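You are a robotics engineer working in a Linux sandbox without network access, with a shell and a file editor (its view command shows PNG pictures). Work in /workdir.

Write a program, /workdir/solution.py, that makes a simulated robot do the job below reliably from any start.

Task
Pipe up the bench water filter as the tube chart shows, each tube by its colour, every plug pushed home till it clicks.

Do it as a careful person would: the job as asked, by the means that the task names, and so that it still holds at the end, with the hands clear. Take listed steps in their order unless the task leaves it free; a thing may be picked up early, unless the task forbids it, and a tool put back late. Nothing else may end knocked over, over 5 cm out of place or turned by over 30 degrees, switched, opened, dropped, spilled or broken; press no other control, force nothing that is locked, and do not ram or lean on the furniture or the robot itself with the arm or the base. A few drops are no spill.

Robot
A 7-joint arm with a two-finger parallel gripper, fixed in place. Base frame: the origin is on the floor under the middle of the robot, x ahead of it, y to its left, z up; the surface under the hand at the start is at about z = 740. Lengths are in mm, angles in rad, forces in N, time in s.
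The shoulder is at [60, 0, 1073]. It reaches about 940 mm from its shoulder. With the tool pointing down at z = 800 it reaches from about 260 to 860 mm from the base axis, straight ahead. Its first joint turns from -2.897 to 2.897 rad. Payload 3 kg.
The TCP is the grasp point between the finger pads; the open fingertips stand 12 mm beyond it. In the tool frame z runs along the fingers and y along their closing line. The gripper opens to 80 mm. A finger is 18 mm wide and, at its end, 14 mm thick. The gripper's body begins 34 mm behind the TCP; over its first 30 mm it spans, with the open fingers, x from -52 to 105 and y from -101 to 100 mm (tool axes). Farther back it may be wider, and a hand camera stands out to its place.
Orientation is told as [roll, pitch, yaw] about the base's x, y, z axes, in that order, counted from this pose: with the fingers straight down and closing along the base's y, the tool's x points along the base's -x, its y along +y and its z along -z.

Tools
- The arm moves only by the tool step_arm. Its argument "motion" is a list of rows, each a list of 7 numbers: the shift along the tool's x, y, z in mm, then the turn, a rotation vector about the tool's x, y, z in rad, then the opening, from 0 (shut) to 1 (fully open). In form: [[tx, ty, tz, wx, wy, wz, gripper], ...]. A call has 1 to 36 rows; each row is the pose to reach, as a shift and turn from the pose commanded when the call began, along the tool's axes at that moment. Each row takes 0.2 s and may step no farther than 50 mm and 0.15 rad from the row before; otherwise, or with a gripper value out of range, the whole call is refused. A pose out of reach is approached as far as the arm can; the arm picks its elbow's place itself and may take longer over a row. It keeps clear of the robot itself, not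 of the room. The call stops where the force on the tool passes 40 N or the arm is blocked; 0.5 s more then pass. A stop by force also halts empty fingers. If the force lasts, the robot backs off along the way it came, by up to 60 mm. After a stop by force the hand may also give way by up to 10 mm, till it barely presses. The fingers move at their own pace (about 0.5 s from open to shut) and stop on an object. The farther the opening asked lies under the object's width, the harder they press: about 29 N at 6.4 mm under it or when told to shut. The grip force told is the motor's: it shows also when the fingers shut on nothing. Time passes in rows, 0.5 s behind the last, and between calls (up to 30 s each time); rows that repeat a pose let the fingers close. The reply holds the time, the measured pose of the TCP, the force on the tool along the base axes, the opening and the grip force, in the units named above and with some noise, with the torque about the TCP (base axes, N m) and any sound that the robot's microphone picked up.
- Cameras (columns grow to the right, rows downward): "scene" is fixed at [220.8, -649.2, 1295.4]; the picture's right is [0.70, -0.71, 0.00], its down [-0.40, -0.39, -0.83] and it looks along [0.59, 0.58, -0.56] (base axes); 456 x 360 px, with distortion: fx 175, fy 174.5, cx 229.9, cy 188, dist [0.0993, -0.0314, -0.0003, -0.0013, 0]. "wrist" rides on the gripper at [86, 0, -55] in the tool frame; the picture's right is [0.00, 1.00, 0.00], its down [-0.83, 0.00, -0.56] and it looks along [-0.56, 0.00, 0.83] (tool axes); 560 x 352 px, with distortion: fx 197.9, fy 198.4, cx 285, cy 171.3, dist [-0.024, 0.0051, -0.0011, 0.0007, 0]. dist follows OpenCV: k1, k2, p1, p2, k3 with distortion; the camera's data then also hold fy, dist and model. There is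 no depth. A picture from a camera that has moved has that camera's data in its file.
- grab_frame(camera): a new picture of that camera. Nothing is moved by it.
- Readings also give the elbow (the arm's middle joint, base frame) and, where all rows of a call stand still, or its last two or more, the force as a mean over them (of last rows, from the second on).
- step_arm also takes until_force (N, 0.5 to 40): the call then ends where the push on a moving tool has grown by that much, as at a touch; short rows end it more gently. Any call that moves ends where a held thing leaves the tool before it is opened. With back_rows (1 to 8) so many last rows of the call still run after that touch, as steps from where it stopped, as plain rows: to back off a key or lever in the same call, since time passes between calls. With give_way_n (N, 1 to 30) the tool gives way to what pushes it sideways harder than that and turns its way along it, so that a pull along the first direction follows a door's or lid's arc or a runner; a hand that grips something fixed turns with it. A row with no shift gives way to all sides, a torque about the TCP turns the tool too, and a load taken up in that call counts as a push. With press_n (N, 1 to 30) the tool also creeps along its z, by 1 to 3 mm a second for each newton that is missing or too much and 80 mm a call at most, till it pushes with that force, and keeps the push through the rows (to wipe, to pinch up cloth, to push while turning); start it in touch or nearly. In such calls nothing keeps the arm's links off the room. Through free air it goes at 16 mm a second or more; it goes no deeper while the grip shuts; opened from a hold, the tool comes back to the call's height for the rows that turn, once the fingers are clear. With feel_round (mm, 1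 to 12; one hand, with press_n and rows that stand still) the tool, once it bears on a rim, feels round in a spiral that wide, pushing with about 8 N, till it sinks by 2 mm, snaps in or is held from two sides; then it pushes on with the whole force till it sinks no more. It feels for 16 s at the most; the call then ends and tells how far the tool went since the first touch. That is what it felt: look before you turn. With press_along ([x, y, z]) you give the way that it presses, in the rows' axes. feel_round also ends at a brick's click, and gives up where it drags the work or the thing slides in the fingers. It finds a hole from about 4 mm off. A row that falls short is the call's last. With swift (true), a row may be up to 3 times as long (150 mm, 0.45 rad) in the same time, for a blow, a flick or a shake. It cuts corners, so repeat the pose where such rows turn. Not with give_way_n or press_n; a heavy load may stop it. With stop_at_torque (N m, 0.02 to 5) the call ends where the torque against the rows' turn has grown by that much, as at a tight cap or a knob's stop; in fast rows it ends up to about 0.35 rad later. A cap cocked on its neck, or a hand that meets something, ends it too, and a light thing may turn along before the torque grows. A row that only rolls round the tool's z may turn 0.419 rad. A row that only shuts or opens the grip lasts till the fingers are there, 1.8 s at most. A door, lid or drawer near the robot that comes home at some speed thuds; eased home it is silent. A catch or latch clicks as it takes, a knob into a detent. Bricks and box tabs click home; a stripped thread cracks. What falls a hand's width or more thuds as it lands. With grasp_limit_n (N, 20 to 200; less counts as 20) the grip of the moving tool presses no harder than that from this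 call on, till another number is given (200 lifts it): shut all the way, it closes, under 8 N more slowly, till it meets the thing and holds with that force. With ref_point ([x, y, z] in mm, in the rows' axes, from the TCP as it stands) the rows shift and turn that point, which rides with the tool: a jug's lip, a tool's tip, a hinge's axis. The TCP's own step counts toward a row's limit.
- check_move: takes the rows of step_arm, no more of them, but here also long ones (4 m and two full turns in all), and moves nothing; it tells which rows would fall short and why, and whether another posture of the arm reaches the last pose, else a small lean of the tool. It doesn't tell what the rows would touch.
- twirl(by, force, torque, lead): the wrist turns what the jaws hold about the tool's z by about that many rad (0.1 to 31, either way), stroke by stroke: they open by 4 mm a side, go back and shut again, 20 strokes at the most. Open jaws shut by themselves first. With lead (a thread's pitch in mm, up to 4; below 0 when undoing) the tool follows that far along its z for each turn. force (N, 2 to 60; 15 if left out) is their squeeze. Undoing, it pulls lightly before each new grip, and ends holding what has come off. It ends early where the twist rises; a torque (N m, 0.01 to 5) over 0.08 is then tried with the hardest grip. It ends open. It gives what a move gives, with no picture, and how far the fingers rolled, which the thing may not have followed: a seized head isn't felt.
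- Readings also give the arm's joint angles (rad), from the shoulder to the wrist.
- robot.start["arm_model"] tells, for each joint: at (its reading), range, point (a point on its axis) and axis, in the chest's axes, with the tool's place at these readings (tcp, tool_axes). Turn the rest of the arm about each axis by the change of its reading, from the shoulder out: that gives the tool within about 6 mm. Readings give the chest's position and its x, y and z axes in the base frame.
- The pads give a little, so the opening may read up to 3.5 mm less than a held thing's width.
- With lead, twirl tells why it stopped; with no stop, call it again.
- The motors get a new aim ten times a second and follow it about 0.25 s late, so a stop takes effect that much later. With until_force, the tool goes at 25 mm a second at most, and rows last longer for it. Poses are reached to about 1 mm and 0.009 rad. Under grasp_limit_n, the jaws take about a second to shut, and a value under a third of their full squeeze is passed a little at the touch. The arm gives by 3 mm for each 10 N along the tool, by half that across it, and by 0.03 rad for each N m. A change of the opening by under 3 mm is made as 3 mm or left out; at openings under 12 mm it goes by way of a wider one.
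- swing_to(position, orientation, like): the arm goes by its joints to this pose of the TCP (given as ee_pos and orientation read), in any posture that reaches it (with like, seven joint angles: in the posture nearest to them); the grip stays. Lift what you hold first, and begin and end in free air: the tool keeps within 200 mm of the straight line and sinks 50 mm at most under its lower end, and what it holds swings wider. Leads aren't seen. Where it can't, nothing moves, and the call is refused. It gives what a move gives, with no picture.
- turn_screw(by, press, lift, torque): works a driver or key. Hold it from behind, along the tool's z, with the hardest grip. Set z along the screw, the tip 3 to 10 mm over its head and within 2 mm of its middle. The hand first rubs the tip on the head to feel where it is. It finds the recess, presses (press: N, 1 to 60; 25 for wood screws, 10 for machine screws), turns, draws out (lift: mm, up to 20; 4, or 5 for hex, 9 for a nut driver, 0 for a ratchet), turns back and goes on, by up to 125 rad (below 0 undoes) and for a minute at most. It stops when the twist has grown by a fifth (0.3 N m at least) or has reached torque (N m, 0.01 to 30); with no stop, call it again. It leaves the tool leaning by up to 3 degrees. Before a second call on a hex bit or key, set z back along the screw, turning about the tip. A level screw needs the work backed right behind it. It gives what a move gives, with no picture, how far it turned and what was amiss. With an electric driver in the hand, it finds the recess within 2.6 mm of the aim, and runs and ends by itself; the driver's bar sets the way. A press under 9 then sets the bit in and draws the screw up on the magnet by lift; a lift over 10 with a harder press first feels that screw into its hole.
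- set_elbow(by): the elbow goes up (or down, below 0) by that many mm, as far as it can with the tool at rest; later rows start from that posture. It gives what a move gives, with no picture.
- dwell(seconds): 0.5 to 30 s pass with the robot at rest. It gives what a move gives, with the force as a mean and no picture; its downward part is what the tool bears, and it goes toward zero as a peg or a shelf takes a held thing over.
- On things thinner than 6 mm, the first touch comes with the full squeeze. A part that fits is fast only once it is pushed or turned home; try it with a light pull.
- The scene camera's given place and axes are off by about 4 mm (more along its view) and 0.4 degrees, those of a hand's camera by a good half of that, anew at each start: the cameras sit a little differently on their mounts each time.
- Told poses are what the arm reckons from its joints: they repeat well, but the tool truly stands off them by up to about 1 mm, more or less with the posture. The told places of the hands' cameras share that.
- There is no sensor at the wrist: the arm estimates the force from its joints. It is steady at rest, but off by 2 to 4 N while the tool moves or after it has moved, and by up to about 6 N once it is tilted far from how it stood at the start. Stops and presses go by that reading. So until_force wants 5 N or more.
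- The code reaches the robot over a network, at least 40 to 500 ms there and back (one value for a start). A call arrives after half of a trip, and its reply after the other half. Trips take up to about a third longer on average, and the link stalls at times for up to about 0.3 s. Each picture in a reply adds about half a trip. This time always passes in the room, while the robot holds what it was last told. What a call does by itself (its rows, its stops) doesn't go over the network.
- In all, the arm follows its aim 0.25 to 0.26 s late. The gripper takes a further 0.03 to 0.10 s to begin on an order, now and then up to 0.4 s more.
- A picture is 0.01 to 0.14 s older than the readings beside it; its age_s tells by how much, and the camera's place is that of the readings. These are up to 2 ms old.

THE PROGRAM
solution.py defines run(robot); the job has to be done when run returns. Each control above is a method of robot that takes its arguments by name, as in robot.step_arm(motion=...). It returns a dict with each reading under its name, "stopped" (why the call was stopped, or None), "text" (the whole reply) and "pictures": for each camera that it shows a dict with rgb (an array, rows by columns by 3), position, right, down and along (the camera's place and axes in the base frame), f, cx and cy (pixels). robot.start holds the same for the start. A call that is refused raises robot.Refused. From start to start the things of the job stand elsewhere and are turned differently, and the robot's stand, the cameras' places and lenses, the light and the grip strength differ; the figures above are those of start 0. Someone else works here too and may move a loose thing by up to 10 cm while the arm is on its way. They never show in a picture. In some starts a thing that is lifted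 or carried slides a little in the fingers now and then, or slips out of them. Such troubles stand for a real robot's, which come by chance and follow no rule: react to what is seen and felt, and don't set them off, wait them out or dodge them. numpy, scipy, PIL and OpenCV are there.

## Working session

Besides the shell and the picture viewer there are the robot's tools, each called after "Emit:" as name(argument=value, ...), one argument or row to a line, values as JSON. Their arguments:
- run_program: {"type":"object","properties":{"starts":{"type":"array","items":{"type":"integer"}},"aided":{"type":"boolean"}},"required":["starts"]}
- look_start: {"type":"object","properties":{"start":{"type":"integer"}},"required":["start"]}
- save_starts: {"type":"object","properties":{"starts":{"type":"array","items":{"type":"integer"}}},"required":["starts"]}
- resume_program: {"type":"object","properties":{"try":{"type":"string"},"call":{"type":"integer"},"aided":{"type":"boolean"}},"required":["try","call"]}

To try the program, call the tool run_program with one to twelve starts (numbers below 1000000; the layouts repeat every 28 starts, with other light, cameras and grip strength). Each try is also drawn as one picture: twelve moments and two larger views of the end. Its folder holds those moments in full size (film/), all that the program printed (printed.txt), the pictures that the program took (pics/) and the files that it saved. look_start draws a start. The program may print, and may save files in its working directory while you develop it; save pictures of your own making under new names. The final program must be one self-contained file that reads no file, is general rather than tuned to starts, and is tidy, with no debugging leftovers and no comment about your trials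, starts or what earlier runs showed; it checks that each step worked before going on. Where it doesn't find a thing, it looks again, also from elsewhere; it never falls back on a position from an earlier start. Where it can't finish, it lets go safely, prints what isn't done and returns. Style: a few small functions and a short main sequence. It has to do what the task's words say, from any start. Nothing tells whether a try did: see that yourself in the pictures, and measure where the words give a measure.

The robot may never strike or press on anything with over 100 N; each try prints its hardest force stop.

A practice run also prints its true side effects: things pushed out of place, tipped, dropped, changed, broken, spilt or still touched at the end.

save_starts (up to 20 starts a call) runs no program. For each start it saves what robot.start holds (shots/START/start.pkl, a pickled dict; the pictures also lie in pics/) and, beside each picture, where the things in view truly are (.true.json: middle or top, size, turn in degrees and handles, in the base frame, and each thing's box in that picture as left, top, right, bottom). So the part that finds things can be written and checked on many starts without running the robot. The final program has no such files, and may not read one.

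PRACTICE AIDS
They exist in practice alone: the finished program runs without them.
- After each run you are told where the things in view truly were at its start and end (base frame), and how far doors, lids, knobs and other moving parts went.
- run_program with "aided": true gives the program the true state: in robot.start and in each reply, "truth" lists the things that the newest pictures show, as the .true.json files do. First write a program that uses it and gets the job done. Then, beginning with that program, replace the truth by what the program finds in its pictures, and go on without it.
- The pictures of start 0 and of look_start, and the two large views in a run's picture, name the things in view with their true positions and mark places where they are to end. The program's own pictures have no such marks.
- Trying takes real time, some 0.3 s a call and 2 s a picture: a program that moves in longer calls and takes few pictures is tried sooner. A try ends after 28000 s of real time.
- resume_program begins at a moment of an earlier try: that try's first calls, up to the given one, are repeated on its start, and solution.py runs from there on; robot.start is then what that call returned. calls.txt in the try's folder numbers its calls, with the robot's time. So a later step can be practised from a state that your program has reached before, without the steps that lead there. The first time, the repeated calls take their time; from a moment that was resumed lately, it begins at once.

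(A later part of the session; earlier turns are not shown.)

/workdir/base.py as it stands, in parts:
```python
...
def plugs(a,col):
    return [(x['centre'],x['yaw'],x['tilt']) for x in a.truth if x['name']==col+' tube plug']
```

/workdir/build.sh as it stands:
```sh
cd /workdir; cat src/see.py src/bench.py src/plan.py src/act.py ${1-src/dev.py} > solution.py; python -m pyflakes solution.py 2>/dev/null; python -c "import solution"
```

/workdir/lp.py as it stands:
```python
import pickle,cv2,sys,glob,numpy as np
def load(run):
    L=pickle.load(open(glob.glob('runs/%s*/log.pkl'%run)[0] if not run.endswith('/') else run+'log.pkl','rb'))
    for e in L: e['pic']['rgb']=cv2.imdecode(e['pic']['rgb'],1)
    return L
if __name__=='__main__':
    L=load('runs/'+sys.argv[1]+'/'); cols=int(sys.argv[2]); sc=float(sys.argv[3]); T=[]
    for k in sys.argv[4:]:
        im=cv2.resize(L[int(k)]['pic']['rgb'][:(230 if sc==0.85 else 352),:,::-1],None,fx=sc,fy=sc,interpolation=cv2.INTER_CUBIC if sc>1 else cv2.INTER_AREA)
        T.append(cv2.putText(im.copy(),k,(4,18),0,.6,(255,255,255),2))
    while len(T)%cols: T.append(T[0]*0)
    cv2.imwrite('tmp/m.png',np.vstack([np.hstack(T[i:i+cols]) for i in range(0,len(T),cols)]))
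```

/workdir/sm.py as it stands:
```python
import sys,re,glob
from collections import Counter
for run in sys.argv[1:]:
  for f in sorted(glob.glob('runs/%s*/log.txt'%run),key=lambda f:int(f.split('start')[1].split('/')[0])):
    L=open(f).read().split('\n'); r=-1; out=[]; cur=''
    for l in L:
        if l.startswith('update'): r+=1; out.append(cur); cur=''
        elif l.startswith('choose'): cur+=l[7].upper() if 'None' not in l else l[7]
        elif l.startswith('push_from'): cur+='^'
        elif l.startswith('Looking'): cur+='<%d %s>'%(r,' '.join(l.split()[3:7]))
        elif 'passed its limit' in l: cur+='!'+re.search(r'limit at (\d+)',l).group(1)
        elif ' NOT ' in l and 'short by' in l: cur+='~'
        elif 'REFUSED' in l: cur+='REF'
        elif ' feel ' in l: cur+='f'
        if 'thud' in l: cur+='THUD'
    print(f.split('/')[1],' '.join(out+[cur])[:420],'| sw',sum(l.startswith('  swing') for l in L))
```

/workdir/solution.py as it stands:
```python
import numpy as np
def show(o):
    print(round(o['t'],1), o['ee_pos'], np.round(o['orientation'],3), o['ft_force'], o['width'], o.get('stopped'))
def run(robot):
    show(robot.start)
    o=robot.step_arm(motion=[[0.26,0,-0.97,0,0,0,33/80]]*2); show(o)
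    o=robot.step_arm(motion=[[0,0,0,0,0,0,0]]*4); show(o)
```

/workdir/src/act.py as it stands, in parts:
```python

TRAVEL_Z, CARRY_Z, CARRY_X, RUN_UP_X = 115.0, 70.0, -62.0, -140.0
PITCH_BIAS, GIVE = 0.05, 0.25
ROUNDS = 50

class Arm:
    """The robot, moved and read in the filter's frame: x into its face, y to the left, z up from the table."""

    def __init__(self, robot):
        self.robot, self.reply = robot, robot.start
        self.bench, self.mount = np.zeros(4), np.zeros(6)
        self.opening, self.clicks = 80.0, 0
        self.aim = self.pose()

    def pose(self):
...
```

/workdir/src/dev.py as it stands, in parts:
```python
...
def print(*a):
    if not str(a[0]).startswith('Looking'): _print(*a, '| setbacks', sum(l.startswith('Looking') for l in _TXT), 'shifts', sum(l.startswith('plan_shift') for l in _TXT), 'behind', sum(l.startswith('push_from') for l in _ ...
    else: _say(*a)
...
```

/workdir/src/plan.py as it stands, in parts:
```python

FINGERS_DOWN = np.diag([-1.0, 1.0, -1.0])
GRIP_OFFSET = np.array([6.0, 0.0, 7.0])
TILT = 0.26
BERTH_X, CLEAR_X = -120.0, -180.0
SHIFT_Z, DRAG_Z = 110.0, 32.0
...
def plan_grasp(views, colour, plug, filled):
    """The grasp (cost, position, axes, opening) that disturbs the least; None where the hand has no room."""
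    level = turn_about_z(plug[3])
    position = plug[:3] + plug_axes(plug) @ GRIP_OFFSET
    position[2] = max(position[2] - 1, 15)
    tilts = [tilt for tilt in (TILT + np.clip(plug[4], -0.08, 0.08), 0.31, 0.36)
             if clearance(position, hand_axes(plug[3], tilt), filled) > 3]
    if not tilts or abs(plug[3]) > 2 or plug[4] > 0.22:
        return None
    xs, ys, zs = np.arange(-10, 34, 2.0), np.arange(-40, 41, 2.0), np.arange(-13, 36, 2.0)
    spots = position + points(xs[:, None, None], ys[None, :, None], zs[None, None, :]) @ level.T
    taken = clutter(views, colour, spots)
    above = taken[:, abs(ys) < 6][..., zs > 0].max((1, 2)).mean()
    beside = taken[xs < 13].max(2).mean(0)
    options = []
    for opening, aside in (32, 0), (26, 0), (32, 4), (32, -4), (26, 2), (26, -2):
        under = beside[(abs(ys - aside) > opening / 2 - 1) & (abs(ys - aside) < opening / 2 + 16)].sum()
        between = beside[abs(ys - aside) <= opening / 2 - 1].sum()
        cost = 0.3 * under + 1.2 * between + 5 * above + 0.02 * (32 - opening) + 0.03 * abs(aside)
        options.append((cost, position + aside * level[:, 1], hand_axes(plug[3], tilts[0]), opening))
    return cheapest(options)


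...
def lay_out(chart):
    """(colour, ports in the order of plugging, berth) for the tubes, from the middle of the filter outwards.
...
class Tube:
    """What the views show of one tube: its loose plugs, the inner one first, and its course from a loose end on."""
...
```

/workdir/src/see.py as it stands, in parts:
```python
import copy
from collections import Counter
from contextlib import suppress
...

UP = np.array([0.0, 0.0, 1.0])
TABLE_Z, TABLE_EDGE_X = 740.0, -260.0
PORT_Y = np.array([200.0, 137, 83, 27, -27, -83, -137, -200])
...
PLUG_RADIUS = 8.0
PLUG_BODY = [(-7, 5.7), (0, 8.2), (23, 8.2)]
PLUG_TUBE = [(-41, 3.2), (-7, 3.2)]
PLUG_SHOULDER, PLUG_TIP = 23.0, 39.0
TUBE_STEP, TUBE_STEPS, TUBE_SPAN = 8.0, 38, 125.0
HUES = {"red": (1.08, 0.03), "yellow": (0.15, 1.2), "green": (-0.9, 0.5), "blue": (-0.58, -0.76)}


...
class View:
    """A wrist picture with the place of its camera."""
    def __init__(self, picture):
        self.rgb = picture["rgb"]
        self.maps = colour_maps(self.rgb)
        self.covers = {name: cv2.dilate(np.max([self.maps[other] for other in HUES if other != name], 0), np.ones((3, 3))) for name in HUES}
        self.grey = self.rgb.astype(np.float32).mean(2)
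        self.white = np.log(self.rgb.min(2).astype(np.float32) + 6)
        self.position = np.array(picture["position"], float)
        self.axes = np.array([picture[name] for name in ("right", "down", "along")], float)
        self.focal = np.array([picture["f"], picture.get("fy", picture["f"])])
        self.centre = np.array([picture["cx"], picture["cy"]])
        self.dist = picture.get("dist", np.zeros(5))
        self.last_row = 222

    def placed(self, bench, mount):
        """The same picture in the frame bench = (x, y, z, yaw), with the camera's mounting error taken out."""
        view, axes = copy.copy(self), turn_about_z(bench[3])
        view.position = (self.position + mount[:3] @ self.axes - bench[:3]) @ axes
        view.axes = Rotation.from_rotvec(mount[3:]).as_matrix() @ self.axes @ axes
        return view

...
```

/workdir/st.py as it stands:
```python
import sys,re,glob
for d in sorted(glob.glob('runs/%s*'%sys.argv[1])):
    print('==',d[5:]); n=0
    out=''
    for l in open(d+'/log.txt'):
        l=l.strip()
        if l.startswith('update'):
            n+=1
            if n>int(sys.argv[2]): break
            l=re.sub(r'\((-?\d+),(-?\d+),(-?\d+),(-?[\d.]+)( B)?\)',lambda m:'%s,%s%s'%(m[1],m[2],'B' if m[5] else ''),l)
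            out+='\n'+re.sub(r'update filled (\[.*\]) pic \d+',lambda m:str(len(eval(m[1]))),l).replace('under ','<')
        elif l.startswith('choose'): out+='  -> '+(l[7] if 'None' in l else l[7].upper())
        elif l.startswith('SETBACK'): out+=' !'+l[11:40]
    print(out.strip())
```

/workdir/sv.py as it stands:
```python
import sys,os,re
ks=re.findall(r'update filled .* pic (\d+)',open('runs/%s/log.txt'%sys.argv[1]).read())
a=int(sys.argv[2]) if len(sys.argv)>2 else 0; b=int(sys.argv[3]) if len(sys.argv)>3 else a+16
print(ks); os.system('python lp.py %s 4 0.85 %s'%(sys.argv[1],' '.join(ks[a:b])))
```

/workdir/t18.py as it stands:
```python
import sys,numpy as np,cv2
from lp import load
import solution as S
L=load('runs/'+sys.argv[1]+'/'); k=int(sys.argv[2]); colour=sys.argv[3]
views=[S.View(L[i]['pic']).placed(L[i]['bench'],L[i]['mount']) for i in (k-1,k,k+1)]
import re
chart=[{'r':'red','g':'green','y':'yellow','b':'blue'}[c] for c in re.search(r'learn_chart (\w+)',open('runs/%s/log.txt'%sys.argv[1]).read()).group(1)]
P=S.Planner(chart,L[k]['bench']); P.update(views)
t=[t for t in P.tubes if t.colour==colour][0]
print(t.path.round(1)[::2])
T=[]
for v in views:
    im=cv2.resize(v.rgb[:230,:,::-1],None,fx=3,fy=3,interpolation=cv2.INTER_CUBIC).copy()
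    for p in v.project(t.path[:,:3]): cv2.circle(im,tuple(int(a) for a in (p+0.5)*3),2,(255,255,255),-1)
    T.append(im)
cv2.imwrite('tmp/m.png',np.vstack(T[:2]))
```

Emit:
resume_program(
  try="035_start100",
  call=137,
)

```text
start 100: the program ran to its end; ended at 329 s after 2 calls; force stops 0; side effects: filter yellow tube a is still touched; picture: runs/037_start100/film.png
truly, at the start (base frame, mm): red tube middle [290.0, 341.0, 744.0]; red tube plug middle [312.0, 449.0, 748.0], turned -42.0 degrees; red tube plug middle [394.0, 375.0, 748.0], turned -42.0 degrees; yellow tube middle [541.0, 147.0, 746.0]; yellow tube plug middle [497.0, 244.0, 748.0], turned -7.0 degrees; yellow tube plug middle [597.0, 238.0, 748.0], turned -1.0 degrees; green tube middle [561.0, 130.0, 744.0]; green tube plug middle [565.0, 240.0, 748.0], turned -32.0 degrees; green tube plug middle [657.0, 180.0, 748.0], turned -32.0 degrees; blue tube middle [737.0, 17.0, 744.0]; blue tube plug middle [731.0, 127.0, 748.0], turned -27.0 degrees; blue tube plug middle [829.0, 77.0, 748.0], turned -27.0 degrees
truly, at the end (base frame, mm): red tube middle [205.0, 472.0, 744.0]; red tube plug middle [228.0, 584.0, 748.0], turned -44.0 degrees; yellow tube middle [514.0, 248.0, 757.0]; yellow tube plug middle [430.0, 346.0, 749.0], turned 11.0 degrees; green tube middle [553.0, 270.0, 768.0]; green tube plug middle [557.0, 392.0, 780.0], turned -45.0 degrees; blue tube middle [737.0, 17.0, 744.0]; blue tube plug middle [731.0, 127.0, 748.0], turned -27.0 degrees; blue tube plug middle [829.0, 77.0, 748.0], turned -27.0 degrees; tube chart middle [794.0, 576.0, 903.0], turned -42.0 degrees
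325.9 [431.4, 337.5, 754.8] [-0.014 -0.265  1.787] [-0.3, 0.3, 1.3] 33.0 None
327.2 [431.4, 337.5, 754.8] [-0.012 -0.265  1.787] [0.2, 0.5, 0.9] 33.0 None
329.2 [431.4, 337.1, 754.8] [-0.012 -0.265  1.785] [0.5, 0.3, -0.6] 15.4 None
```

```bash
cd /workdir && sh build.sh && cat > t19.py <<'E'
import glob,re,numpy as np
rows=[]
for f in sorted(glob.glob('runs/03[1-9]_start*/log.txt')+glob.glob('runs/0[4-9]*_start*/log.txt')):
    L=open(f).read().split('\n')
    for i,l in enumerate(L):
        if l.startswith('pick ') or l.startswith('SETBACK in pick the fingers'):
            m=re.search(r'to \[(.*?)\] at \[(.*?)\]',L[i-1])
            if not m: continue
            to,at=[np.array(g.split(),float) for g in m.groups()]
            out='ok'
            for k in L[i:i+30]:
                if k.startswith('SETBACK'): out=k[11:45]; break
                if k.startswith('seen_in_hand'): break
            rows.append((at[2],out,f[5:17],'limit' in L[i-1]))
z=np.array([r[0] for r in rows]); print(len(z))
for a,b in ((0,14),(14,14.5),(14.5,15),(15,15.5),(15.5,16),(16,17),(17,19),(19,99)):
    s=[r for r in rows if a<=r[0]<b]; print(a,b,len(s),'stops',sum(r[3] for r in s),[(r[1][:22],r[2]) for r in s if r[1]!='ok'])
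E
python t19.py
```

```text
357
0 14 3 stops 0 [('carry the plug slipped', '031_start26/')]
14 14.5 23 stops 0 [('carry the plug slipped', '035_start105')]
14.5 15 77 stops 1 [('seen_in_hand the plug ', '034_start28/'), ('seen_in_hand the plug ', '034_start32/'), ('carry the plug slipped', '034_start34/'), ('pick the fingers did n', '035_start100'), ('seen_in_hand the plug ', '035_start108')]
15 15.5 104 stops 0 [('carry the plug slipped', '031_start22/'), ('carry the plug slipped', '034_start34/'), ('carry the plug slipped', '034_start36/'), ('carry the plug slipped', '035_start108')]
15.5 16 68 stops 0 [('seen_in_hand the plug ', '034_start28/')]
16 17 65 stops 0 [('seen_in_hand the plug ', '033_start25/')]
17 19 11 stops 0 [('carry the plug slipped', '032_start1/l')]
19 99 6 stops 0 []
```

```bash
cd /workdir && python - <<'E'
def sub(path, old, new):
    s=open(path).read(); assert s.count(old)==1,(path,old,s.count(old)); open(path,'w').write(s.replace(old,new))
sub('src/see.py','import copy\n','''"""Pipe up the bench water filter as its tube chart shows.

The wrist camera finds the filter and reads the chart. Then the robot looks at the table, does one step and looks
again: it either pushes a plug home till it clicks, or lays aside a tube that is in the way.

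Lengths are in mm, angles in rad, forces in N. Places are given in the filter's frame: the origin is on the table under
the middle of the row of ports, x points into the ports, y to the left and z up.
"""
import copy
''')
sub('src/see.py','''UP = np.array([0.0, 0.0, 1.0])
TABLE_Z, TABLE_EDGE_X''','''# Seeing: the shapes of the filter, the plugs and the tubes, and how they are found in pictures.

UP = np.array([0.0, 0.0, 1.0])
TABLE_Z, TABLE_EDGE_X''')
sub('src/see.py','''PLUG_BODY = [(-7, 5.7), (0, 8.2), (23, 8.2)]
''','''PLUG_BODY = [(-7, 5.7), (0, 8.2), (23, 8.2)]  # (place along the plug, radius)
''')
sub('src/see.py','''"blue": (-0.58, -0.76)}
''','''"blue": (-0.58, -0.76)}  # logs of R/G and G/B
HAND_ROW = 222  # the hand hides the wrist picture from this row down
''')
sub('src/see.py','self.last_row = 222','self.last_row = HAND_ROW')
sub('src/plan.py','''FINGERS_DOWN = np.diag''','''# Planning: which tube comes next, where it is taken and where it is laid.

FINGERS_DOWN = np.diag''')
sub('src/plan.py','''GRIP_OFFSET = np.array([6.0, 0.0, 7.0])
TILT = 0.26
''','''GRIP_OFFSET = np.array([6.0, 0.0, 7.0])  # from the back of a plug's body to the grasp point
LOWEST_GRIP_Z = 16.0  # keeps the tilted fingertips off the table
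TILT = 0.26  # keeps the gripper's body off the filter
''')
sub('src/plan.py','max(position[2] - 1, 15)','max(position[2] - 1, LOWEST_GRIP_Z)')
sub('src/act.py','''TRAVEL_Z, CARRY_Z,''','''# Acting: the arm's moves and the steps of the job.

TRAVEL_Z, CARRY_Z,''')
sub('src/act.py','''PITCH_BIAS, GIVE = 0.05, 0.25
''','''PITCH_BIAS = 0.05
GIVE = 0.25  # mm by which the arm gives for each N
''')
sub('src/act.py','''"""The robot, moved and read in the filter's frame: x into its face, y to the left, z up from the table."""''','''"""The robot, moved and read in the filter's frame."""''')
E
sh build.sh; grep -n "PITCH_BIAS" src/act.py; wc -l solution.py
```

```text
6:PITCH_BIAS = 0.05
211:    return np.r_[seen[:3], (seen[3] + offset[3]) / 2 + PITCH_BIAS]
1035 solution.py
```

Emit:
run_program(
  starts=[112,113,114,115,116,117,118,119,120,121,122,123],
  aided=false,
)

```text
start 112: the program ran to its end; ended at 528 s after 257 calls; force stops 0; side effects: none; picture: runs/038_start112/film.png
truly, at the start (base frame, mm): red tube middle [405.0, 173.0, 746.0]; red tube plug middle [486.0, 243.0, 748.0], turned -80.0 degrees; red tube plug middle [508.0, 144.0, 749.0], turned -75.0 degrees; yellow tube middle [485.0, 123.0, 744.0]; yellow tube plug middle [579.0, 179.0, 748.0], turned -89.0 degrees; yellow tube plug middle [580.0, 69.0, 748.0], turned -89.0 degrees; green tube middle [415.0, -6.0, 744.0]; green tube plug middle [523.0, 15.0, 748.0], turned -109.0 degrees; green tube plug middle [487.0, -89.0, 748.0], turned -109.0 degrees; blue tube middle [419.0, -336.0, 744.0]; blue tube plug middle [491.0, -253.0, 748.0], turned -71.0 degrees; blue tube plug middle [526.0, -358.0, 748.0], turned -71.0 degrees
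truly, at the end (base frame, mm): red tube middle [532.0, 63.0, 772.0]; red tube plug middle [621.0, 150.0, 780.0], turned -90.0 degrees; red tube plug middle [621.0, -23.0, 780.0], turned -90.0 degrees; yellow tube middle [531.0, 5.0, 770.0]; yellow tube plug middle [621.0, 87.0, 780.0], turned -90.0 degrees; yellow tube plug middle [621.0, -77.0, 780.0], turned -90.0 degrees; green tube middle [532.0, -50.0, 767.0]; green tube plug middle [621.0, 33.0, 780.0], turned -90.0 degrees; green tube plug middle [621.0, -133.0, 780.0], turned -91.0 degrees; blue tube middle [526.0, -218.0, 769.0]; blue tube plug middle [621.0, -187.0, 780.0], turned -90.0 degrees; blue tube plug middle [621.0, -250.0, 780.0], turned -90.0 degrees
All eight plugs have clicked home. | setbacks 0 shifts 2 behind 0

start 113: the program ran to its end; ended at 550 s after 266 calls; force stops 0; side effects: none; picture: runs/038_start113/film.png
truly, at the start (base frame, mm): red tube middle [342.0, 339.0, 744.0]; red tube plug middle [321.0, 446.0, 748.0], turned -19.0 degrees; red tube plug middle [425.0, 409.0, 748.0], turned -19.0 degrees; yellow tube middle [503.0, 296.0, 744.0]; yellow tube plug middle [511.0, 408.0, 748.0], turned -36.0 degrees; yellow tube plug middle [615.0, 328.0, 748.0], turned -46.0 degrees; green tube middle [510.0, 265.0, 746.0]; green tube plug middle [584.0, 333.0, 748.0], turned -76.0 degrees; green tube plug middle [605.0, 279.0, 748.0], turned -50.0 degrees; blue tube middle [647.0, 160.0, 744.0]; blue tube plug middle [724.0, 237.0, 748.0], turned -75.0 degrees; blue tube plug middle [752.0, 131.0, 748.0], turned -75.0 degrees
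truly, at the end (base frame, mm): red tube middle [438.0, 456.0, 773.0]; red tube plug middle [439.0, 580.0, 780.0], turned -45.0 degrees; red tube plug middle [561.0, 458.0, 780.0], turned -45.0 degrees; yellow tube middle [478.0, 415.0, 770.0]; yellow tube plug middle [484.0, 536.0, 780.0], turned -45.0 degrees; yellow tube plug middle [599.0, 420.0, 780.0], turned -45.0 degrees; green tube middle [517.0, 376.0, 767.0]; green tube plug middle [522.0, 498.0, 780.0], turned -45.0 degrees; green tube plug middle [639.0, 380.0, 780.0], turned -46.0 degrees; blue tube middle [632.0, 253.0, 769.0]; blue tube plug middle [677.0, 342.0, 780.0], turned -45.0 degrees; blue tube plug middle [722.0, 298.0, 780.0], turned -45.0 degrees
All eight plugs have clicked home. | setbacks 0 shifts 3 behind 0

start 114: the program ran to its end; ended at 556 s after 259 calls; force stops 0; side effects: none; picture: runs/038_start114/film.png
truly, at the start (base frame, mm): red tube middle [295.0, 273.0, 746.0]; red tube plug middle [316.0, 378.0, 748.0], turned -41.0 degrees; red tube plug middle [392.0, 314.0, 749.0], turned -36.0 degrees; yellow tube middle [367.0, 303.0, 744.0]; yellow tube plug middle [424.0, 396.0, 748.0], turned -61.0 degrees; yellow tube plug middle [477.0, 300.0, 748.0], turned -61.0 degrees; green tube middle [492.0, 120.0, 744.0]; green tube plug middle [495.0, 230.0, 748.0], turned -32.0 degrees; green tube plug middle [589.0, 173.0, 748.0], turned -31.0 degrees; blue tube middle [623.0, 27.0, 744.0]; blue tube plug middle [648.0, 133.0, 748.0], turned -43.0 degrees; blue tube plug middle [728.0, 58.0, 748.0], turned -43.0 degrees
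truly, at the end (base frame, mm): red tube middle [403.0, 350.0, 772.0]; red tube plug middle [404.0, 474.0, 780.0], turned -45.0 degrees; red tube plug middle [526.0, 352.0, 780.0], turned -45.0 degrees; yellow tube middle [443.0, 308.0, 770.0]; yellow tube plug middle [448.0, 430.0, 780.0], turned -45.0 degrees; yellow tube plug middle [564.0, 314.0, 780.0], turned -45.0 degrees; green tube middle [482.0, 270.0, 768.0]; green tube plug middle [487.0, 392.0, 780.0], turned -45.0 degrees; green tube plug middle [604.0, 274.0, 780.0], turned -45.0 degrees; blue tube middle [597.0, 147.0, 770.0]; blue tube plug middle [642.0, 236.0, 780.0], turned -46.0 degrees; blue tube plug middle [687.0, 192.0, 780.0], turned -45.0 degrees
All eight plugs have clicked home. | setbacks 0 shifts 2 behind 0

start 115: the program ran to its end; ended at 503 s after 263 calls; force stops 0; side effects: none; picture: runs/038_start115/film.png
truly, at the start (base frame, mm): red tube middle [305.0, 414.0, 745.0]; red tube plug middle [359.0, 513.0, 748.0], turned -58.0 degrees; red tube plug middle [416.0, 405.0, 749.0], turned -65.0 degrees; yellow tube middle [427.0, 378.0, 744.0]; yellow tube plug middle [420.0, 487.0, 748.0], turned -27.0 degrees; yellow tube plug middle [519.0, 438.0, 748.0], turned -27.0 degrees; green tube middle [541.0, 253.0, 744.0]; green tube plug middle [554.0, 362.0, 748.0], turned -37.0 degrees; green tube plug middle [642.0, 296.0, 748.0], turned -37.0 degrees; blue tube middle [613.0, 135.0, 744.0]; blue tube plug middle [662.0, 233.0, 748.0], turned -56.0 degrees; blue tube plug middle [723.0, 141.0, 748.0], turned -56.0 degrees
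truly, at the end (base frame, mm): red tube middle [438.0, 457.0, 773.0]; red tube plug middle [439.0, 581.0, 780.0], turned -45.0 degrees; red tube plug middle [561.0, 458.0, 780.0], turned -45.0 degrees; yellow tube middle [478.0, 414.0, 770.0]; yellow tube plug middle [484.0, 536.0, 780.0], turned -45.0 degrees; yellow tube plug middle [600.0, 420.0, 780.0], turned -45.0 degrees; green tube middle [517.0, 376.0, 767.0]; green tube plug middle [522.0, 498.0, 780.0], turned -45.0 degrees; green tube plug middle [639.0, 380.0, 780.0], turned -46.0 degrees; blue tube middle [632.0, 253.0, 768.0]; blue tube plug middle [677.0, 342.0, 780.0], turned -45.0 degrees; blue tube plug middle [722.0, 297.0, 780.0], turned -45.0 degrees
All eight plugs have clicked home. | setbacks 1 shifts 2 behind 0

start 116: the program ran to its end; ended at 526 s after 253 calls; force stops 0; side effects: none; picture: runs/038_start116/film.png
truly, at the start (base frame, mm): red tube middle [260.0, 319.0, 744.0]; red tube plug middle [308.0, 417.0, 748.0], turned -56.0 degrees; red tube plug middle [369.0, 325.0, 748.0], turned -56.0 degrees; yellow tube middle [507.0, 139.0, 746.0]; yellow tube plug middle [492.0, 238.0, 748.0], turned -24.0 degrees; yellow tube plug middle [568.0, 223.0, 748.0], turned -6.0 degrees; green tube middle [510.0, 116.0, 744.0]; green tube plug middle [545.0, 225.0, 748.0], turned -46.0 degrees; green tube plug middle [616.0, 133.0, 748.0], turned -49.0 degrees; blue tube middle [606.0, -10.0, 744.0]; blue tube plug middle [628.0, 97.0, 748.0], turned -42.0 degrees; blue tube plug middle [710.0, 24.0, 748.0], turned -42.0 degrees
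truly, at the end (base frame, mm): red tube middle [438.0, 315.0, 772.0]; red tube plug middle [439.0, 439.0, 780.0], turned -45.0 degrees; red tube plug middle [561.0, 317.0, 780.0], turned -45.0 degrees; yellow tube middle [478.0, 273.0, 770.0]; yellow tube plug middle [484.0, 394.0, 780.0], turned -45.0 degrees; yellow tube plug middle [599.0, 279.0, 780.0], turned -45.0 degrees; green tube middle [517.0, 235.0, 767.0]; green tube plug middle [522.0, 356.0, 780.0], turned -45.0 degrees; green tube plug middle [639.0, 239.0, 780.0], turned -46.0 degrees; blue tube middle [632.0, 112.0, 769.0]; blue tube plug middle [677.0, 201.0, 780.0], turned -45.0 degrees; blue tube plug middle [722.0, 156.0, 780.0], turned -45.0 degrees
All eight plugs have clicked home. | setbacks 0 shifts 2 behind 0

start 117: the program ran to its end; ended at 545 s after 273 calls; force stops 0; side effects: none; picture: runs/038_start117/film.png
truly, at the start (base frame, mm): red tube middle [151.0, 485.0, 744.0]; red tube plug middle [221.0, 569.0, 748.0], turned -70.0 degrees; red tube plug middle [259.0, 466.0, 748.0], turned -70.0 degrees; yellow tube middle [305.0, 265.0, 744.0]; yellow tube plug middle [317.0, 374.0, 748.0], turned -36.0 degrees; yellow tube plug middle [406.0, 309.0, 748.0], turned -36.0 degrees; green tube middle [386.0, 128.0, 744.0]; green tube plug middle [393.0, 238.0, 748.0], turned -34.0 degrees; green tube plug middle [484.0, 176.0, 748.0], turned -34.0 degrees; blue tube middle [651.0, 120.0, 747.0]; blue tube plug middle [732.0, 195.0, 748.0], turned -78.0 degrees; blue tube plug middle [754.0, 87.0, 748.0], turned -78.0 degrees
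truly, at the end (base frame, mm): red tube middle [331.0, 350.0, 771.0]; red tube plug middle [333.0, 474.0, 780.0], turned -45.0 degrees; red tube plug middle [454.0, 351.0, 780.0], turned -45.0 degrees; yellow tube middle [372.0, 308.0, 769.0]; yellow tube plug middle [378.0, 430.0, 780.0], turned -44.0 degrees; yellow tube plug middle [493.0, 314.0, 780.0], turned -46.0 degrees; green tube middle [411.0, 270.0, 767.0]; green tube plug middle [416.0, 392.0, 780.0], turned -44.0 degrees; green tube plug middle [533.0, 274.0, 780.0], turned -45.0 degrees; blue tube middle [527.0, 146.0, 771.0]; blue tube plug middle [571.0, 236.0, 780.0], turned -45.0 degrees; blue tube plug middle [616.0, 192.0, 780.0], turned -45.0 degrees
All eight plugs have clicked home. | setbacks 0 shifts 3 behind 0

start 118: the program ran to its end; ended at 726 s after 329 calls; force stops 0; side effects: none; picture: runs/038_start118/film.png
truly, at the start (base frame, mm): red tube middle [191.0, 491.0, 744.0]; red tube plug middle [274.0, 562.0, 748.0], turned -80.0 degrees; red tube plug middle [293.0, 453.0, 748.0], turned -80.0 degrees; yellow tube middle [328.0, 381.0, 744.0]; yellow tube plug middle [347.0, 489.0, 748.0], turned -40.0 degrees; yellow tube plug middle [431.0, 417.0, 748.0], turned -40.0 degrees; green tube middle [418.0, 283.0, 744.0]; green tube plug middle [460.0, 384.0, 748.0], turned -53.0 degrees; green tube plug middle [527.0, 296.0, 748.0], turned -52.0 degrees; blue tube middle [451.0, 117.0, 742.0]; blue tube plug middle [496.0, 217.0, 748.0], turned -55.0 degrees; blue tube plug middle [560.0, 127.0, 748.0], turned -55.0 degrees
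truly, at the end (base frame, mm): red tube middle [403.0, 421.0, 772.0]; red tube plug middle [404.0, 545.0, 780.0], turned -45.0 degrees; red tube plug middle [526.0, 423.0, 780.0], turned -45.0 degrees; yellow tube middle [443.0, 379.0, 770.0]; yellow tube plug middle [448.0, 500.0, 780.0], turned -44.0 degrees; yellow tube plug middle [564.0, 385.0, 780.0], turned -46.0 degrees; green tube middle [482.0, 341.0, 768.0]; green tube plug middle [486.0, 462.0, 780.0], turned -44.0 degrees; green tube plug middle [604.0, 345.0, 780.0], turned -45.0 degrees; blue tube middle [589.0, 224.0, 776.0]; blue tube plug middle [687.0, 262.0, 780.0], turned 136.0 degrees; blue tube plug middle [642.0, 307.0, 780.0], turned 135.0 degrees
All eight plugs have clicked home. | setbacks 0 shifts 6 behind 0

start 119: the program ran to its end; ended at 672 s after 334 calls; force stops 0; side effects: none; picture: runs/038_start119/film.png
truly, at the start (base frame, mm): red tube middle [167.0, 404.0, 744.0]; red tube plug middle [221.0, 499.0, 748.0], turned -60.0 degrees; red tube plug middle [276.0, 403.0, 748.0], turned -60.0 degrees; yellow tube middle [363.0, 230.0, 748.0]; yellow tube plug middle [437.0, 314.0, 748.0], turned -72.0 degrees; yellow tube plug middle [472.0, 194.0, 748.0], turned -79.0 degrees; green tube middle [349.0, 227.0, 744.0]; green tube plug middle [386.0, 330.0, 748.0], turned -49.0 degrees; green tube plug middle [457.0, 246.0, 748.0], turned -50.0 degrees; blue tube middle [595.0, 34.0, 744.0]; blue tube plug middle [594.0, 143.0, 748.0], turned -30.0 degrees; blue tube plug middle [690.0, 88.0, 748.0], turned -30.0 degrees
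truly, at the end (base frame, mm): red tube middle [367.0, 386.0, 771.0]; red tube plug middle [368.0, 510.0, 780.0], turned -45.0 degrees; red tube plug middle [490.0, 388.0, 780.0], turned -45.0 degrees; yellow tube middle [407.0, 344.0, 769.0]; yellow tube plug middle [413.0, 465.0, 780.0], turned -44.0 degrees; yellow tube plug middle [529.0, 349.0, 780.0], turned -46.0 degrees; green tube middle [447.0, 305.0, 766.0]; green tube plug middle [451.0, 427.0, 780.0], turned -44.0 degrees; green tube plug middle [568.0, 310.0, 780.0], turned -45.0 degrees; blue tube middle [561.0, 183.0, 769.0]; blue tube plug middle [607.0, 272.0, 780.0], turned -45.0 degrees; blue tube plug middle [651.0, 227.0, 780.0], turned -45.0 degrees
All eight plugs have clicked home. | setbacks 0 shifts 6 behind 0

start 120: the program ran to its end; ended at 561 s after 275 calls; force stops 0; side effects: none; picture: runs/038_start120/film.png
truly, at the start (base frame, mm): red tube middle [156.0, 310.0, 744.0]; red tube plug middle [191.0, 414.0, 748.0], turned -50.0 degrees; red tube plug middle [268.0, 323.0, 748.0], turned -55.0 degrees; yellow tube middle [210.0, 392.0, 744.0]; yellow tube plug middle [278.0, 478.0, 748.0], turned -69.0 degrees; yellow tube plug middle [318.0, 376.0, 748.0], turned -68.0 degrees; green tube middle [372.0, 212.0, 746.0]; green tube plug middle [391.0, 317.0, 748.0], turned -42.0 degrees; green tube plug middle [475.0, 254.0, 748.0], turned -39.0 degrees; blue tube middle [435.0, 186.0, 744.0]; blue tube plug middle [472.0, 289.0, 748.0], turned -50.0 degrees; blue tube plug middle [543.0, 205.0, 748.0], turned -50.0 degrees
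truly, at the end (base frame, mm): red tube middle [296.0, 386.0, 773.0]; red tube plug middle [298.0, 510.0, 780.0], turned -45.0 degrees; red tube plug middle [420.0, 388.0, 780.0], turned -46.0 degrees; yellow tube middle [336.0, 344.0, 770.0]; yellow tube plug middle [342.0, 465.0, 780.0], turned -45.0 degrees; yellow tube plug middle [458.0, 349.0, 780.0], turned -45.0 degrees; green tube middle [376.0, 305.0, 767.0]; green tube plug middle [380.0, 427.0, 780.0], turned -44.0 degrees; green tube plug middle [497.0, 310.0, 780.0], turned -46.0 degrees; blue tube middle [491.0, 183.0, 768.0]; blue tube plug middle [536.0, 272.0, 780.0], turned -45.0 degrees; blue tube plug middle [580.0, 227.0, 780.0], turned -45.0 degrees
All eight plugs have clicked home. | setbacks 0 shifts 3 behind 0

start 121: the program ran to its end; ended at 612 s after 253 calls; force stops 0; side effects: none; picture: runs/038_start121/film.png
truly, at the start (base frame, mm): red tube middle [260.0, 360.0, 746.0]; red tube plug middle [309.0, 453.0, 748.0], turned -57.0 degrees; red tube plug middle [362.0, 381.0, 749.0], turned -48.0 degrees; yellow tube middle [341.0, 317.0, 744.0]; yellow tube plug middle [344.0, 426.0, 748.0], turned -32.0 degrees; yellow tube plug middle [437.0, 368.0, 748.0], turned -32.0 degrees; green tube middle [397.0, 207.0, 744.0]; green tube plug middle [464.0, 294.0, 748.0], turned -68.0 degrees; green tube plug middle [506.0, 192.0, 748.0], turned -67.0 degrees; blue tube middle [632.0, 34.0, 744.0]; blue tube plug middle [588.0, 134.0, 748.0], turned -7.0 degrees; blue tube plug middle [698.0, 121.0, 748.0], turned -7.0 degrees
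truly, at the end (base frame, mm): red tube middle [367.0, 386.0, 772.0]; red tube plug middle [368.0, 510.0, 780.0], turned -45.0 degrees; red tube plug middle [491.0, 388.0, 780.0], turned -45.0 degrees; yellow tube middle [407.0, 344.0, 770.0]; yellow tube plug middle [413.0, 465.0, 780.0], turned -44.0 degrees; yellow tube plug middle [529.0, 349.0, 780.0], turned -45.0 degrees; green tube middle [447.0, 305.0, 767.0]; green tube plug middle [451.0, 427.0, 780.0], turned -44.0 degrees; green tube plug middle [568.0, 310.0, 780.0], turned -45.0 degrees; blue tube middle [562.0, 182.0, 769.0]; blue tube plug middle [607.0, 272.0, 780.0], turned -45.0 degrees; blue tube plug middle [651.0, 227.0, 780.0], turned -45.0 degrees
All eight plugs have clicked home. | setbacks 0 shifts 2 behind 0

start 122: the program ran to its end; ended at 597 s after 278 calls; force stops 0; side effects: none; picture: runs/038_start122/film.png
truly, at the start (base frame, mm): red tube middle [270.0, 370.0, 746.0]; red tube plug middle [333.0, 452.0, 748.0], turned -68.0 degrees; red tube plug middle [371.0, 382.0, 748.0], turned -52.0 degrees; yellow tube middle [339.0, 347.0, 744.0]; yellow tube plug middle [394.0, 443.0, 748.0], turned -61.0 degrees; yellow tube plug middle [450.0, 346.0, 748.0], turned -60.0 degrees; green tube middle [422.0, 178.0, 744.0]; green tube plug middle [474.0, 275.0, 748.0], turned -58.0 degrees; green tube plug middle [532.0, 181.0, 748.0], turned -58.0 degrees; blue tube middle [571.0, 115.0, 744.0]; blue tube plug middle [617.0, 215.0, 748.0], turned -55.0 degrees; blue tube plug middle [680.0, 125.0, 748.0], turned -55.0 degrees
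truly, at the end (base frame, mm): red tube middle [367.0, 386.0, 771.0]; red tube plug middle [368.0, 510.0, 780.0], turned -45.0 degrees; red tube plug middle [490.0, 388.0, 780.0], turned -46.0 degrees; yellow tube middle [407.0, 344.0, 769.0]; yellow tube plug middle [413.0, 465.0, 780.0], turned -44.0 degrees; yellow tube plug middle [528.0, 349.0, 780.0], turned -46.0 degrees; green tube middle [446.0, 305.0, 767.0]; green tube plug middle [451.0, 427.0, 780.0], turned -44.0 degrees; green tube plug middle [568.0, 310.0, 780.0], turned -46.0 degrees; blue tube middle [561.0, 183.0, 768.0]; blue tube plug middle [607.0, 272.0, 780.0], turned -45.0 degrees; blue tube plug middle [651.0, 227.0, 780.0], turned -46.0 degrees
All eight plugs have clicked home. | setbacks 0 shifts 3 behind 0

start 123: the program ran to its end; ended at 488 s after 253 calls; force stops 0; side effects: none; picture: runs/038_start123/film.png
truly, at the start (base frame, mm): red tube middle [261.0, 373.0, 744.0]; red tube plug middle [348.0, 438.0, 748.0], turned -83.0 degrees; red tube plug middle [361.0, 329.0, 748.0], turned -83.0 degrees; yellow tube middle [512.0, 94.0, 744.0]; yellow tube plug middle [522.0, 204.0, 748.0], turned -36.0 degrees; yellow tube plug middle [611.0, 139.0, 748.0], turned -36.0 degrees; green tube middle [546.0, 49.0, 746.0]; green tube plug middle [557.0, 157.0, 748.0], turned -35.0 degrees; green tube plug middle [640.0, 100.0, 748.0], turned -31.0 degrees; blue tube middle [645.0, -117.0, 744.0]; blue tube plug middle [634.0, -8.0, 748.0], turned -24.0 degrees; blue tube plug middle [735.0, -53.0, 748.0], turned -24.0 degrees
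truly, at the end (base frame, mm): red tube middle [438.0, 244.0, 772.0]; red tube plug middle [439.0, 368.0, 780.0], turned -45.0 degrees; red tube plug middle [561.0, 246.0, 780.0], turned -45.0 degrees; yellow tube middle [478.0, 202.0, 770.0]; yellow tube plug middle [484.0, 324.0, 780.0], turned -45.0 degrees; yellow tube plug middle [599.0, 208.0, 780.0], turned -45.0 degrees; green tube middle [517.0, 164.0, 768.0]; green tube plug middle [522.0, 286.0, 780.0], turned -45.0 degrees; green tube plug middle [639.0, 168.0, 780.0], turned -45.0 degrees; blue tube middle [632.0, 41.0, 770.0]; blue tube plug middle [677.0, 130.0, 780.0], turned -45.0 degrees; blue tube plug middle [722.0, 85.0, 780.0], turned -45.0 degrees
All eight plugs have clicked home. | setbacks 0 shifts 2 behind 0
```

```bash
cd /workdir && python sm.py 038; for d in runs/038_start*; do echo -n "$(grep -c snap $d/log.txt)/$(grep -c thud $d/log.txt) "; done; echo; python st.py 038_start118 20 | cut -c1-170; python sv.py 038_start118 0 16
```

```text
038_start112  g G G r Y Y R R Bf Bf  | sw 14
038_start113  r G Gf y Y Y R R b B Bf  | sw 4
038_start114  r y G Gf Yf Y Rf R Bf B  | sw 12
038_start115  r y G<2 plug slipped out or> G G Y Y Rf R B Bf  | sw 4
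038_start116  r y G G Y Yf Rf R Bf B  | sw 11
038_start117 ~~ r y G G Y Y Rf~~ R b B B  | sw 13
038_start118  r y y b b G Gf Y Y R R Bf b B  | sw 8
038_start119  r r y y g g G G Y Y R R Bf B  | sw 13
038_start120 ~~ r y G G Y Y R R b Bf B  | sw 14
038_start121  r y G G Y Yf Rf R Bf B  | sw 10
038_start122  r y G Gf Y Yf R Rf b Bf B  | sw 12
038_start123 REF r G G y Y Yf R R Bf B  | sw 9
8/0 8/0 8/0 8/0 8/0 8/0 8/0 8/0 8/0 8/0 8/0 8/0 
== 038_start118
0 g -97,48 -112,-61 | y -94,89 -103,199 | r -163,222 -100,313 | b -189,-95 -208,-204  -> r
0 g -97,48 -112,-61 | y -94,89 -103,198 | r -128,308 -119,448 | b -189,-95 -208,-203  -> y
0 g -97,48 -111,-61 | y -159,92 -122,280 | r -129,308 -119,448 | b -189,-95 -208,-203  -> y
0 g -97,47 -112,-61 | y -121,136 -107,286 | r -128,309 -119,448 | b -189,-95 -208,-203  -> b
0 g -97,47 -112,-61 | y -121,136 -107,286 | r -128,308 -119,448 | b  -> b
0 g -97,47 -112,-61 | y -121,136 -107,286 | r -128,309 -118,448 | b -128,-284 -129,-396  -> G
1 g -104,-62 | y -121,136 -107,286 | r -128,309 -119,448 | b -128,-284 -129,-396  -> G
2 y -121,136 -107,286 | r -128,308 -119,448 | b -128,-284 -129,-396  -> Y
3 y -154,137 | r -129,309 -119,448 | b -128,-284 -129,-396  -> Y
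4 r -129,310 -119,448 | b -128,-284 -129,-396  -> R
5 r -128,183 | b -128,-285 -129,-396  -> R
6 b -128,-285 -129,-396  -> B
7 b -68,-291  -> b
7 b -95,-303  -> B
8
['8', '11', '14', '17', '20', '23', '28', '33', '38', '43', '48', '53', '58', '61', '66']
```

View /workdir/tmp/m.png

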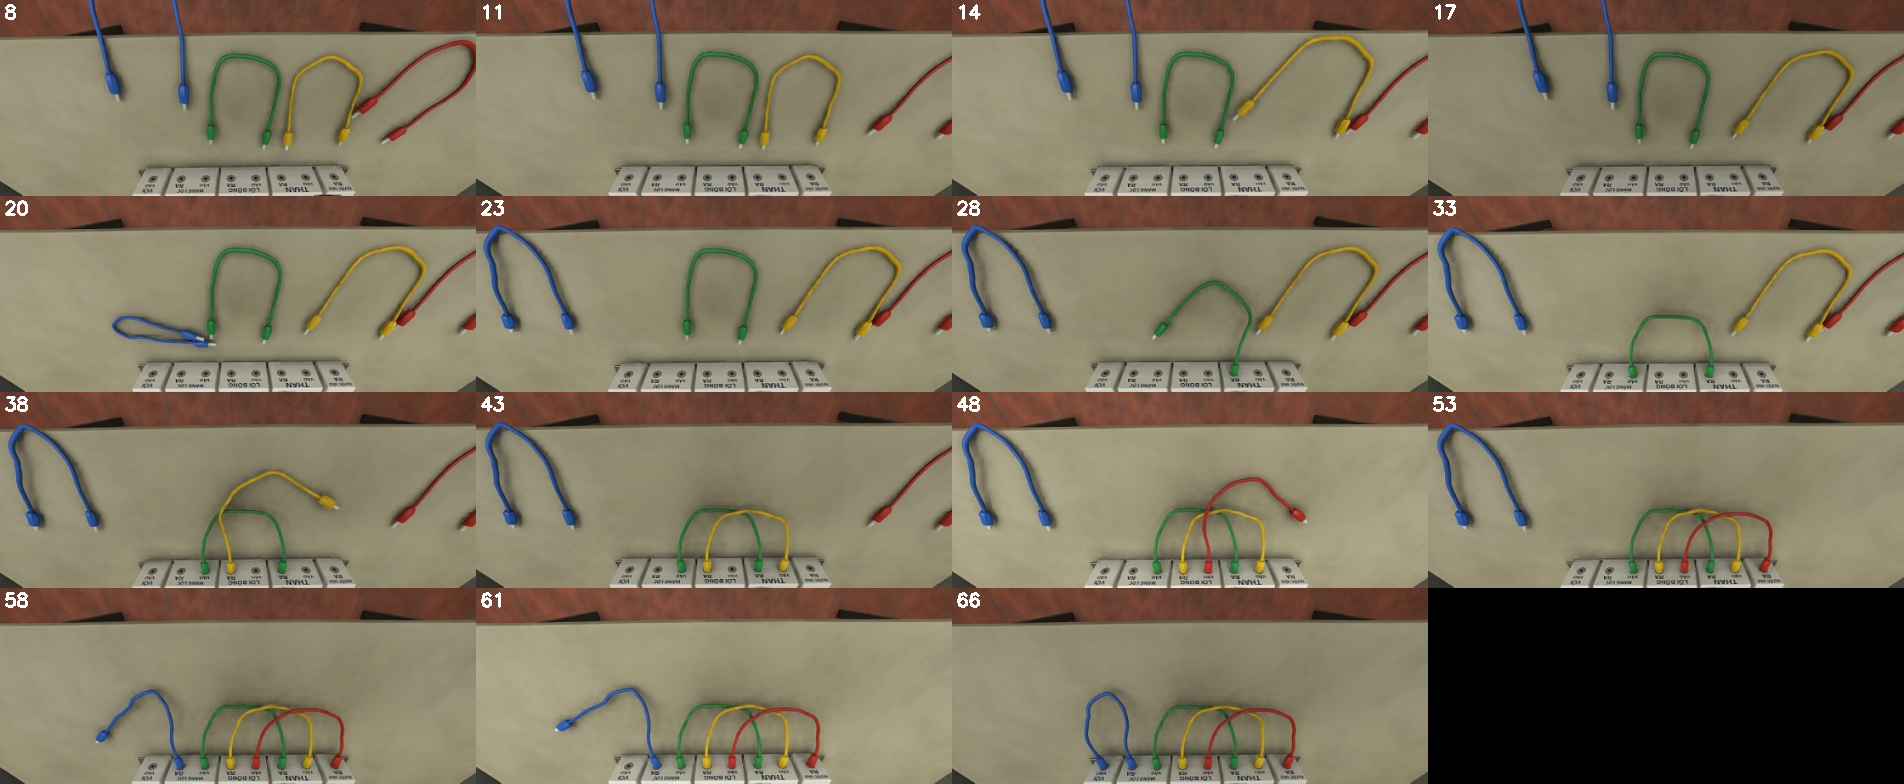

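```bash
cd /workdir && awk '/^update/{n++} n>=4 && n<=5' runs/038_start118/log.txt | grep -v "pic [0-9]*$" | cut -c1-170; grep REF runs/038_start123/log.txt | cut -c1-250; awk '/^update/{n++} n>=4 && n<=5' runs/034_start34/log.txt | grep "^plan_shift\|^update" | cut -c1-200; python t18.py 038_start118 17 blue | head -30
```

```text
update filled [] pic 17 g (-97,47,8,-0.1) (-112,-61,8,-0.1) | y (-121,136,8,-0.4) (-107,286,8,-0.0) | r (-128,309,8,-0.3) (-119,448,8,0.0) | b (-189,-95,8,-0.2) (-208,-20
choose blue(None)
plan_shift ([-292.13  -83.75   13.5 ], [-117.44 -198.83  110.  ], -0.003, 1.297)
  #85 t180 to [-292.1  -83.8   17.5] at [-289.8  -84.9   17.2] F [-0.3 -0.8  3.8] w 26.0 0.1 {'until_force': 6}    
  #86 t182 to [-292.1  -83.8   13.5] at [-289.9  -84.8   13.3] F [-0.8 -1.   3.4] w 26.0 0.1 {'until_force': 6}    
  #87 t184 to [-292.1  -83.8   13.5] at [-289.9  -84.8   13.3] F [-0.7 -1.   3.4] w 5.0 43.4     
  #88 t188 to [-292.1  -83.8  110. ] at [-290.9  -84.5  109.5] F [-0.8  0.6  2.3] w 5.0 43.1 {'until_force': 10}    
  #89 t196 to [-117.4  -83.8  110. ] at [-116.1  -84.2  110.2] F [-2.   1.1  1.3] w 5.0 42.6 {'until_force': 10}    
  #90 t199 to [-117.4 -122.1  110. ] at [-115.4 -122.8  110.4] F [-1.6  1.2  1.6] w 5.0 42.8 {'until_force': 10}    
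  #91 t201 to [-117.4 -160.5  110. ] at [-115.3 -161.3  110.6] F [-1.8  3.   2.1] w 5.0 42.8 {'until_force': 10}    
  #92 t203 to [-117.4 -198.8  110. ] at [-115.4 -199.8  110. ] F [-0.5  0.9  2.4] w 5.0 43.4 {'until_force': 10}    
  #93 t208 to [-117.4 -198.8   17. ] at [-114.2 -199.3   18.8] F [0.6 0.5 6.2] w 5.0 43.3 {'until_force': 6}    
shift ok
  #95 t214 to [-115.2 -198.8  115. ] at [-113.5 -199.6  115. ] F [-1.1 -0.3  1.3] w 30.1 0.1 {'until_force': 8}    
update filled [] pic 20 g (-97,47,8,-0.1) (-112,-61,8,-0.1) | y (-121,136,8,-0.3) (-107,286,8,-0.0) | r (-128,308,8,-0.3) (-119,448,8,0.0) | b 
choose blue(None)
plan_shift ([ -89.74 -250.68   13.5 ], [-259.44 -303.56  110.  ], 0.355, -0.945)
  #104 t234 to [ -89.7 -250.7   17.5] at [ -87.3 -251.2   17.8] F [0.5 0.9 1.9] w 26.0 0.1 {'until_force': 6}    
  #105 t236 to [ -89.7 -250.7   13.5] at [ -87.3 -251.2   13.7] F [0.7 1.8 2.1] w 26.0 0.1 {'until_force': 6}    
  #106 t237 to [ -89.7 -250.7   13.5] at [ -87.3 -251.2   13.7] F [0.7 1.7 2.2] w 5.0 42.8     
  #107 t242 to [ -89.7 -250.7  110. ] at [ -87.5 -251.2  110.3] F [-2.9  2.3  0.5] w 5.0 43.1 {'until_force': 10}    
  #108 t250 to [-259.4 -250.7  110. ] at [-257.2 -251.8  109.5] F [-2.1  0.9  0.3] w 5.0 43.4 {'until_force': 10}    
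  #109 t251 to [-259.4 -268.3  110. ] at [-257.9 -269.7  109.6] F [-0.6  2.1  0.7] w 5.0 42.4 {'until_force': 10}    
  #110 t253 to [-259.4 -285.9  110. ] at [-257.4 -287.1  109.4] F [-2.   0.4  2.3] w 5.0 43.0 {'until_force': 10}    
  #111 t254 to [-259.4 -303.6  110. ] at [-257.  -304.4  109.2] F [0.3 1.3 1.4] w 5.0 42.9 {'until_force': 10}    
  #112 t259 to [-259.4 -303.6   17. ] at [-257.1 -304.7   16.7] F [-2.6  0.9  2.5] w 5.0 42.9 {'until_force': 6}    
shift ok
  #114 t265 to [-258.1 -303.6  115. ] at [-256.1 -304.5  114.3] F [-1.3  2.5  1.4] w 29.8 0.0 {'until_force': 8}    
REFUSED swing_to it found no way there; nothing moved
update filled [] pic 17 g (-97,49,8,-0.1) (-111,-60,7,-0.1) | y (-116,151,8,-0.3) (-113,289,9,-0.0) | r (-126,310,9,-0.3) (-118,449,10,0.0) | b (-188,-94,7,-0.2) (-207,-203,8,-0.2)
plan_shift ([-291.14  -82.78   13.5 ], [-118.09 -198.6   110.  ], 0.004, 1.304)
update filled [] pic 20 g (-97,49,8,-0.1) (-111,-60,7,-0.1) | y (-117,151,8,-0.3) (-112,290,8,-0.0) | r (-126,311,8,-0.3) (-118,450,9,0.0) | b 
plan_shift ([-128.35 -247.55   13.5 ], [-260.38 -286.25  110.  ], 0.606, -0.585)
[[-197.1  -93.7    8.    -0.2]
 [-212.8  -90.9    6.    -0.2]
 [-228.6  -88.1    4.    -0.2]
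 [-244.3  -85.3    4.    -0.2]
 [-260.2  -83.1    2.    -0.1]
 [-276.1  -83.8    2.     0.1]
 [-292.1  -83.8    2.    -0. ]
 [-308.1  -83.7    2.    -0. ]
 [-324.1  -83.7    2.    -0. ]
 [-340.1  -83.6    2.    -0. ]
 [-356.1  -83.6    2.    -0. ]
 [-372.1  -83.5    2.    -0. ]
 [-388.1  -83.5    2.    -0. ]
 [-404.1  -83.5    2.    -0. ]
 [-420.1  -83.4    2.    -0. ]
 [-436.1  -83.4    2.    -0. ]
 [-452.1  -83.3    2.    -0. ]
 [-468.1  -83.3    2.    -0. ]
 [-484.1  -83.3    2.    -0. ]
 [-500.1  -83.2    2.    -0. ]]
```

```bash
cd /workdir && nproc && cat > t20.py <<'E'
import os; os.environ['OMP_NUM_THREADS']='1'; os.environ['OPENBLAS_NUM_THREADS']='1'
import sys,re,glob,numpy as np,cv2
cv2.setNumThreads(1)
from lp import load
import solution as S
from multiprocessing import Pool
chart=[n for c in 'rygrygbb' for n in S.HUES if n[0]==c]
def job(d):
    L=load(d+'/'); out=[]; n=0
    txt=open(d+'/log.txt').read().split('\nupdate ')[1:]
    for blk in txt:
        if 'plan_shift' not in blk: continue
        m=re.match(r'filled \[(.*?)\] pic (\d+)',blk); k=int(m.group(2)); filled={int(a) for a in m.group(1).replace(',',' ').split()}
        colour=re.search(r'choose (\w+)',blk).group(1)
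        views=[S.View(L[i]['pic']).placed(L[i]['bench'],L[i]['mount']) for i in (k-1,k,k+1)]
        e=[e for e in S.lay_out(chart) if e[0]==colour][0]
        t=S.Tube(views,*e,filled)
        if not t.whole: continue
        n+=1
        gap=np.linalg.norm(t.path[-1,:3]-t.plugs[1][:3]) if len(t.plugs)==2 else -len(t.plugs)-1
        out.append((d[5:],k,colour,round(gap)))
    return out
if __name__=='__main__':
    ds=sorted(sum([glob.glob('runs/%s_start*'%r) for r in sys.argv[1:]],[]))
    R=sum(Pool(4).map(job,ds,1),[])
    g=np.array([r[3] for r in R]); print(len(R),np.percentile(g[g>0],[10,50,90]))
    print([r for r in R if r[3]>25 or r[3]<0])
E
time python t20.py 033 034 035 038
```

```text
2
146 [13. 16. 18.]
[('034_start33', 47, 'blue', -2), ('034_start34', 17, 'blue', 315), ('034_start34', 20, 'blue', -1), ('034_start34', 61, 'blue', -1), ('038_start117', 44, 'blue', -2), ('038_start118', 17, 'blue', 316), ('038_start118', 20, 'blue', -1)]
real	0m57.568s
user	1m50.808s
sys	0m2.324s
```

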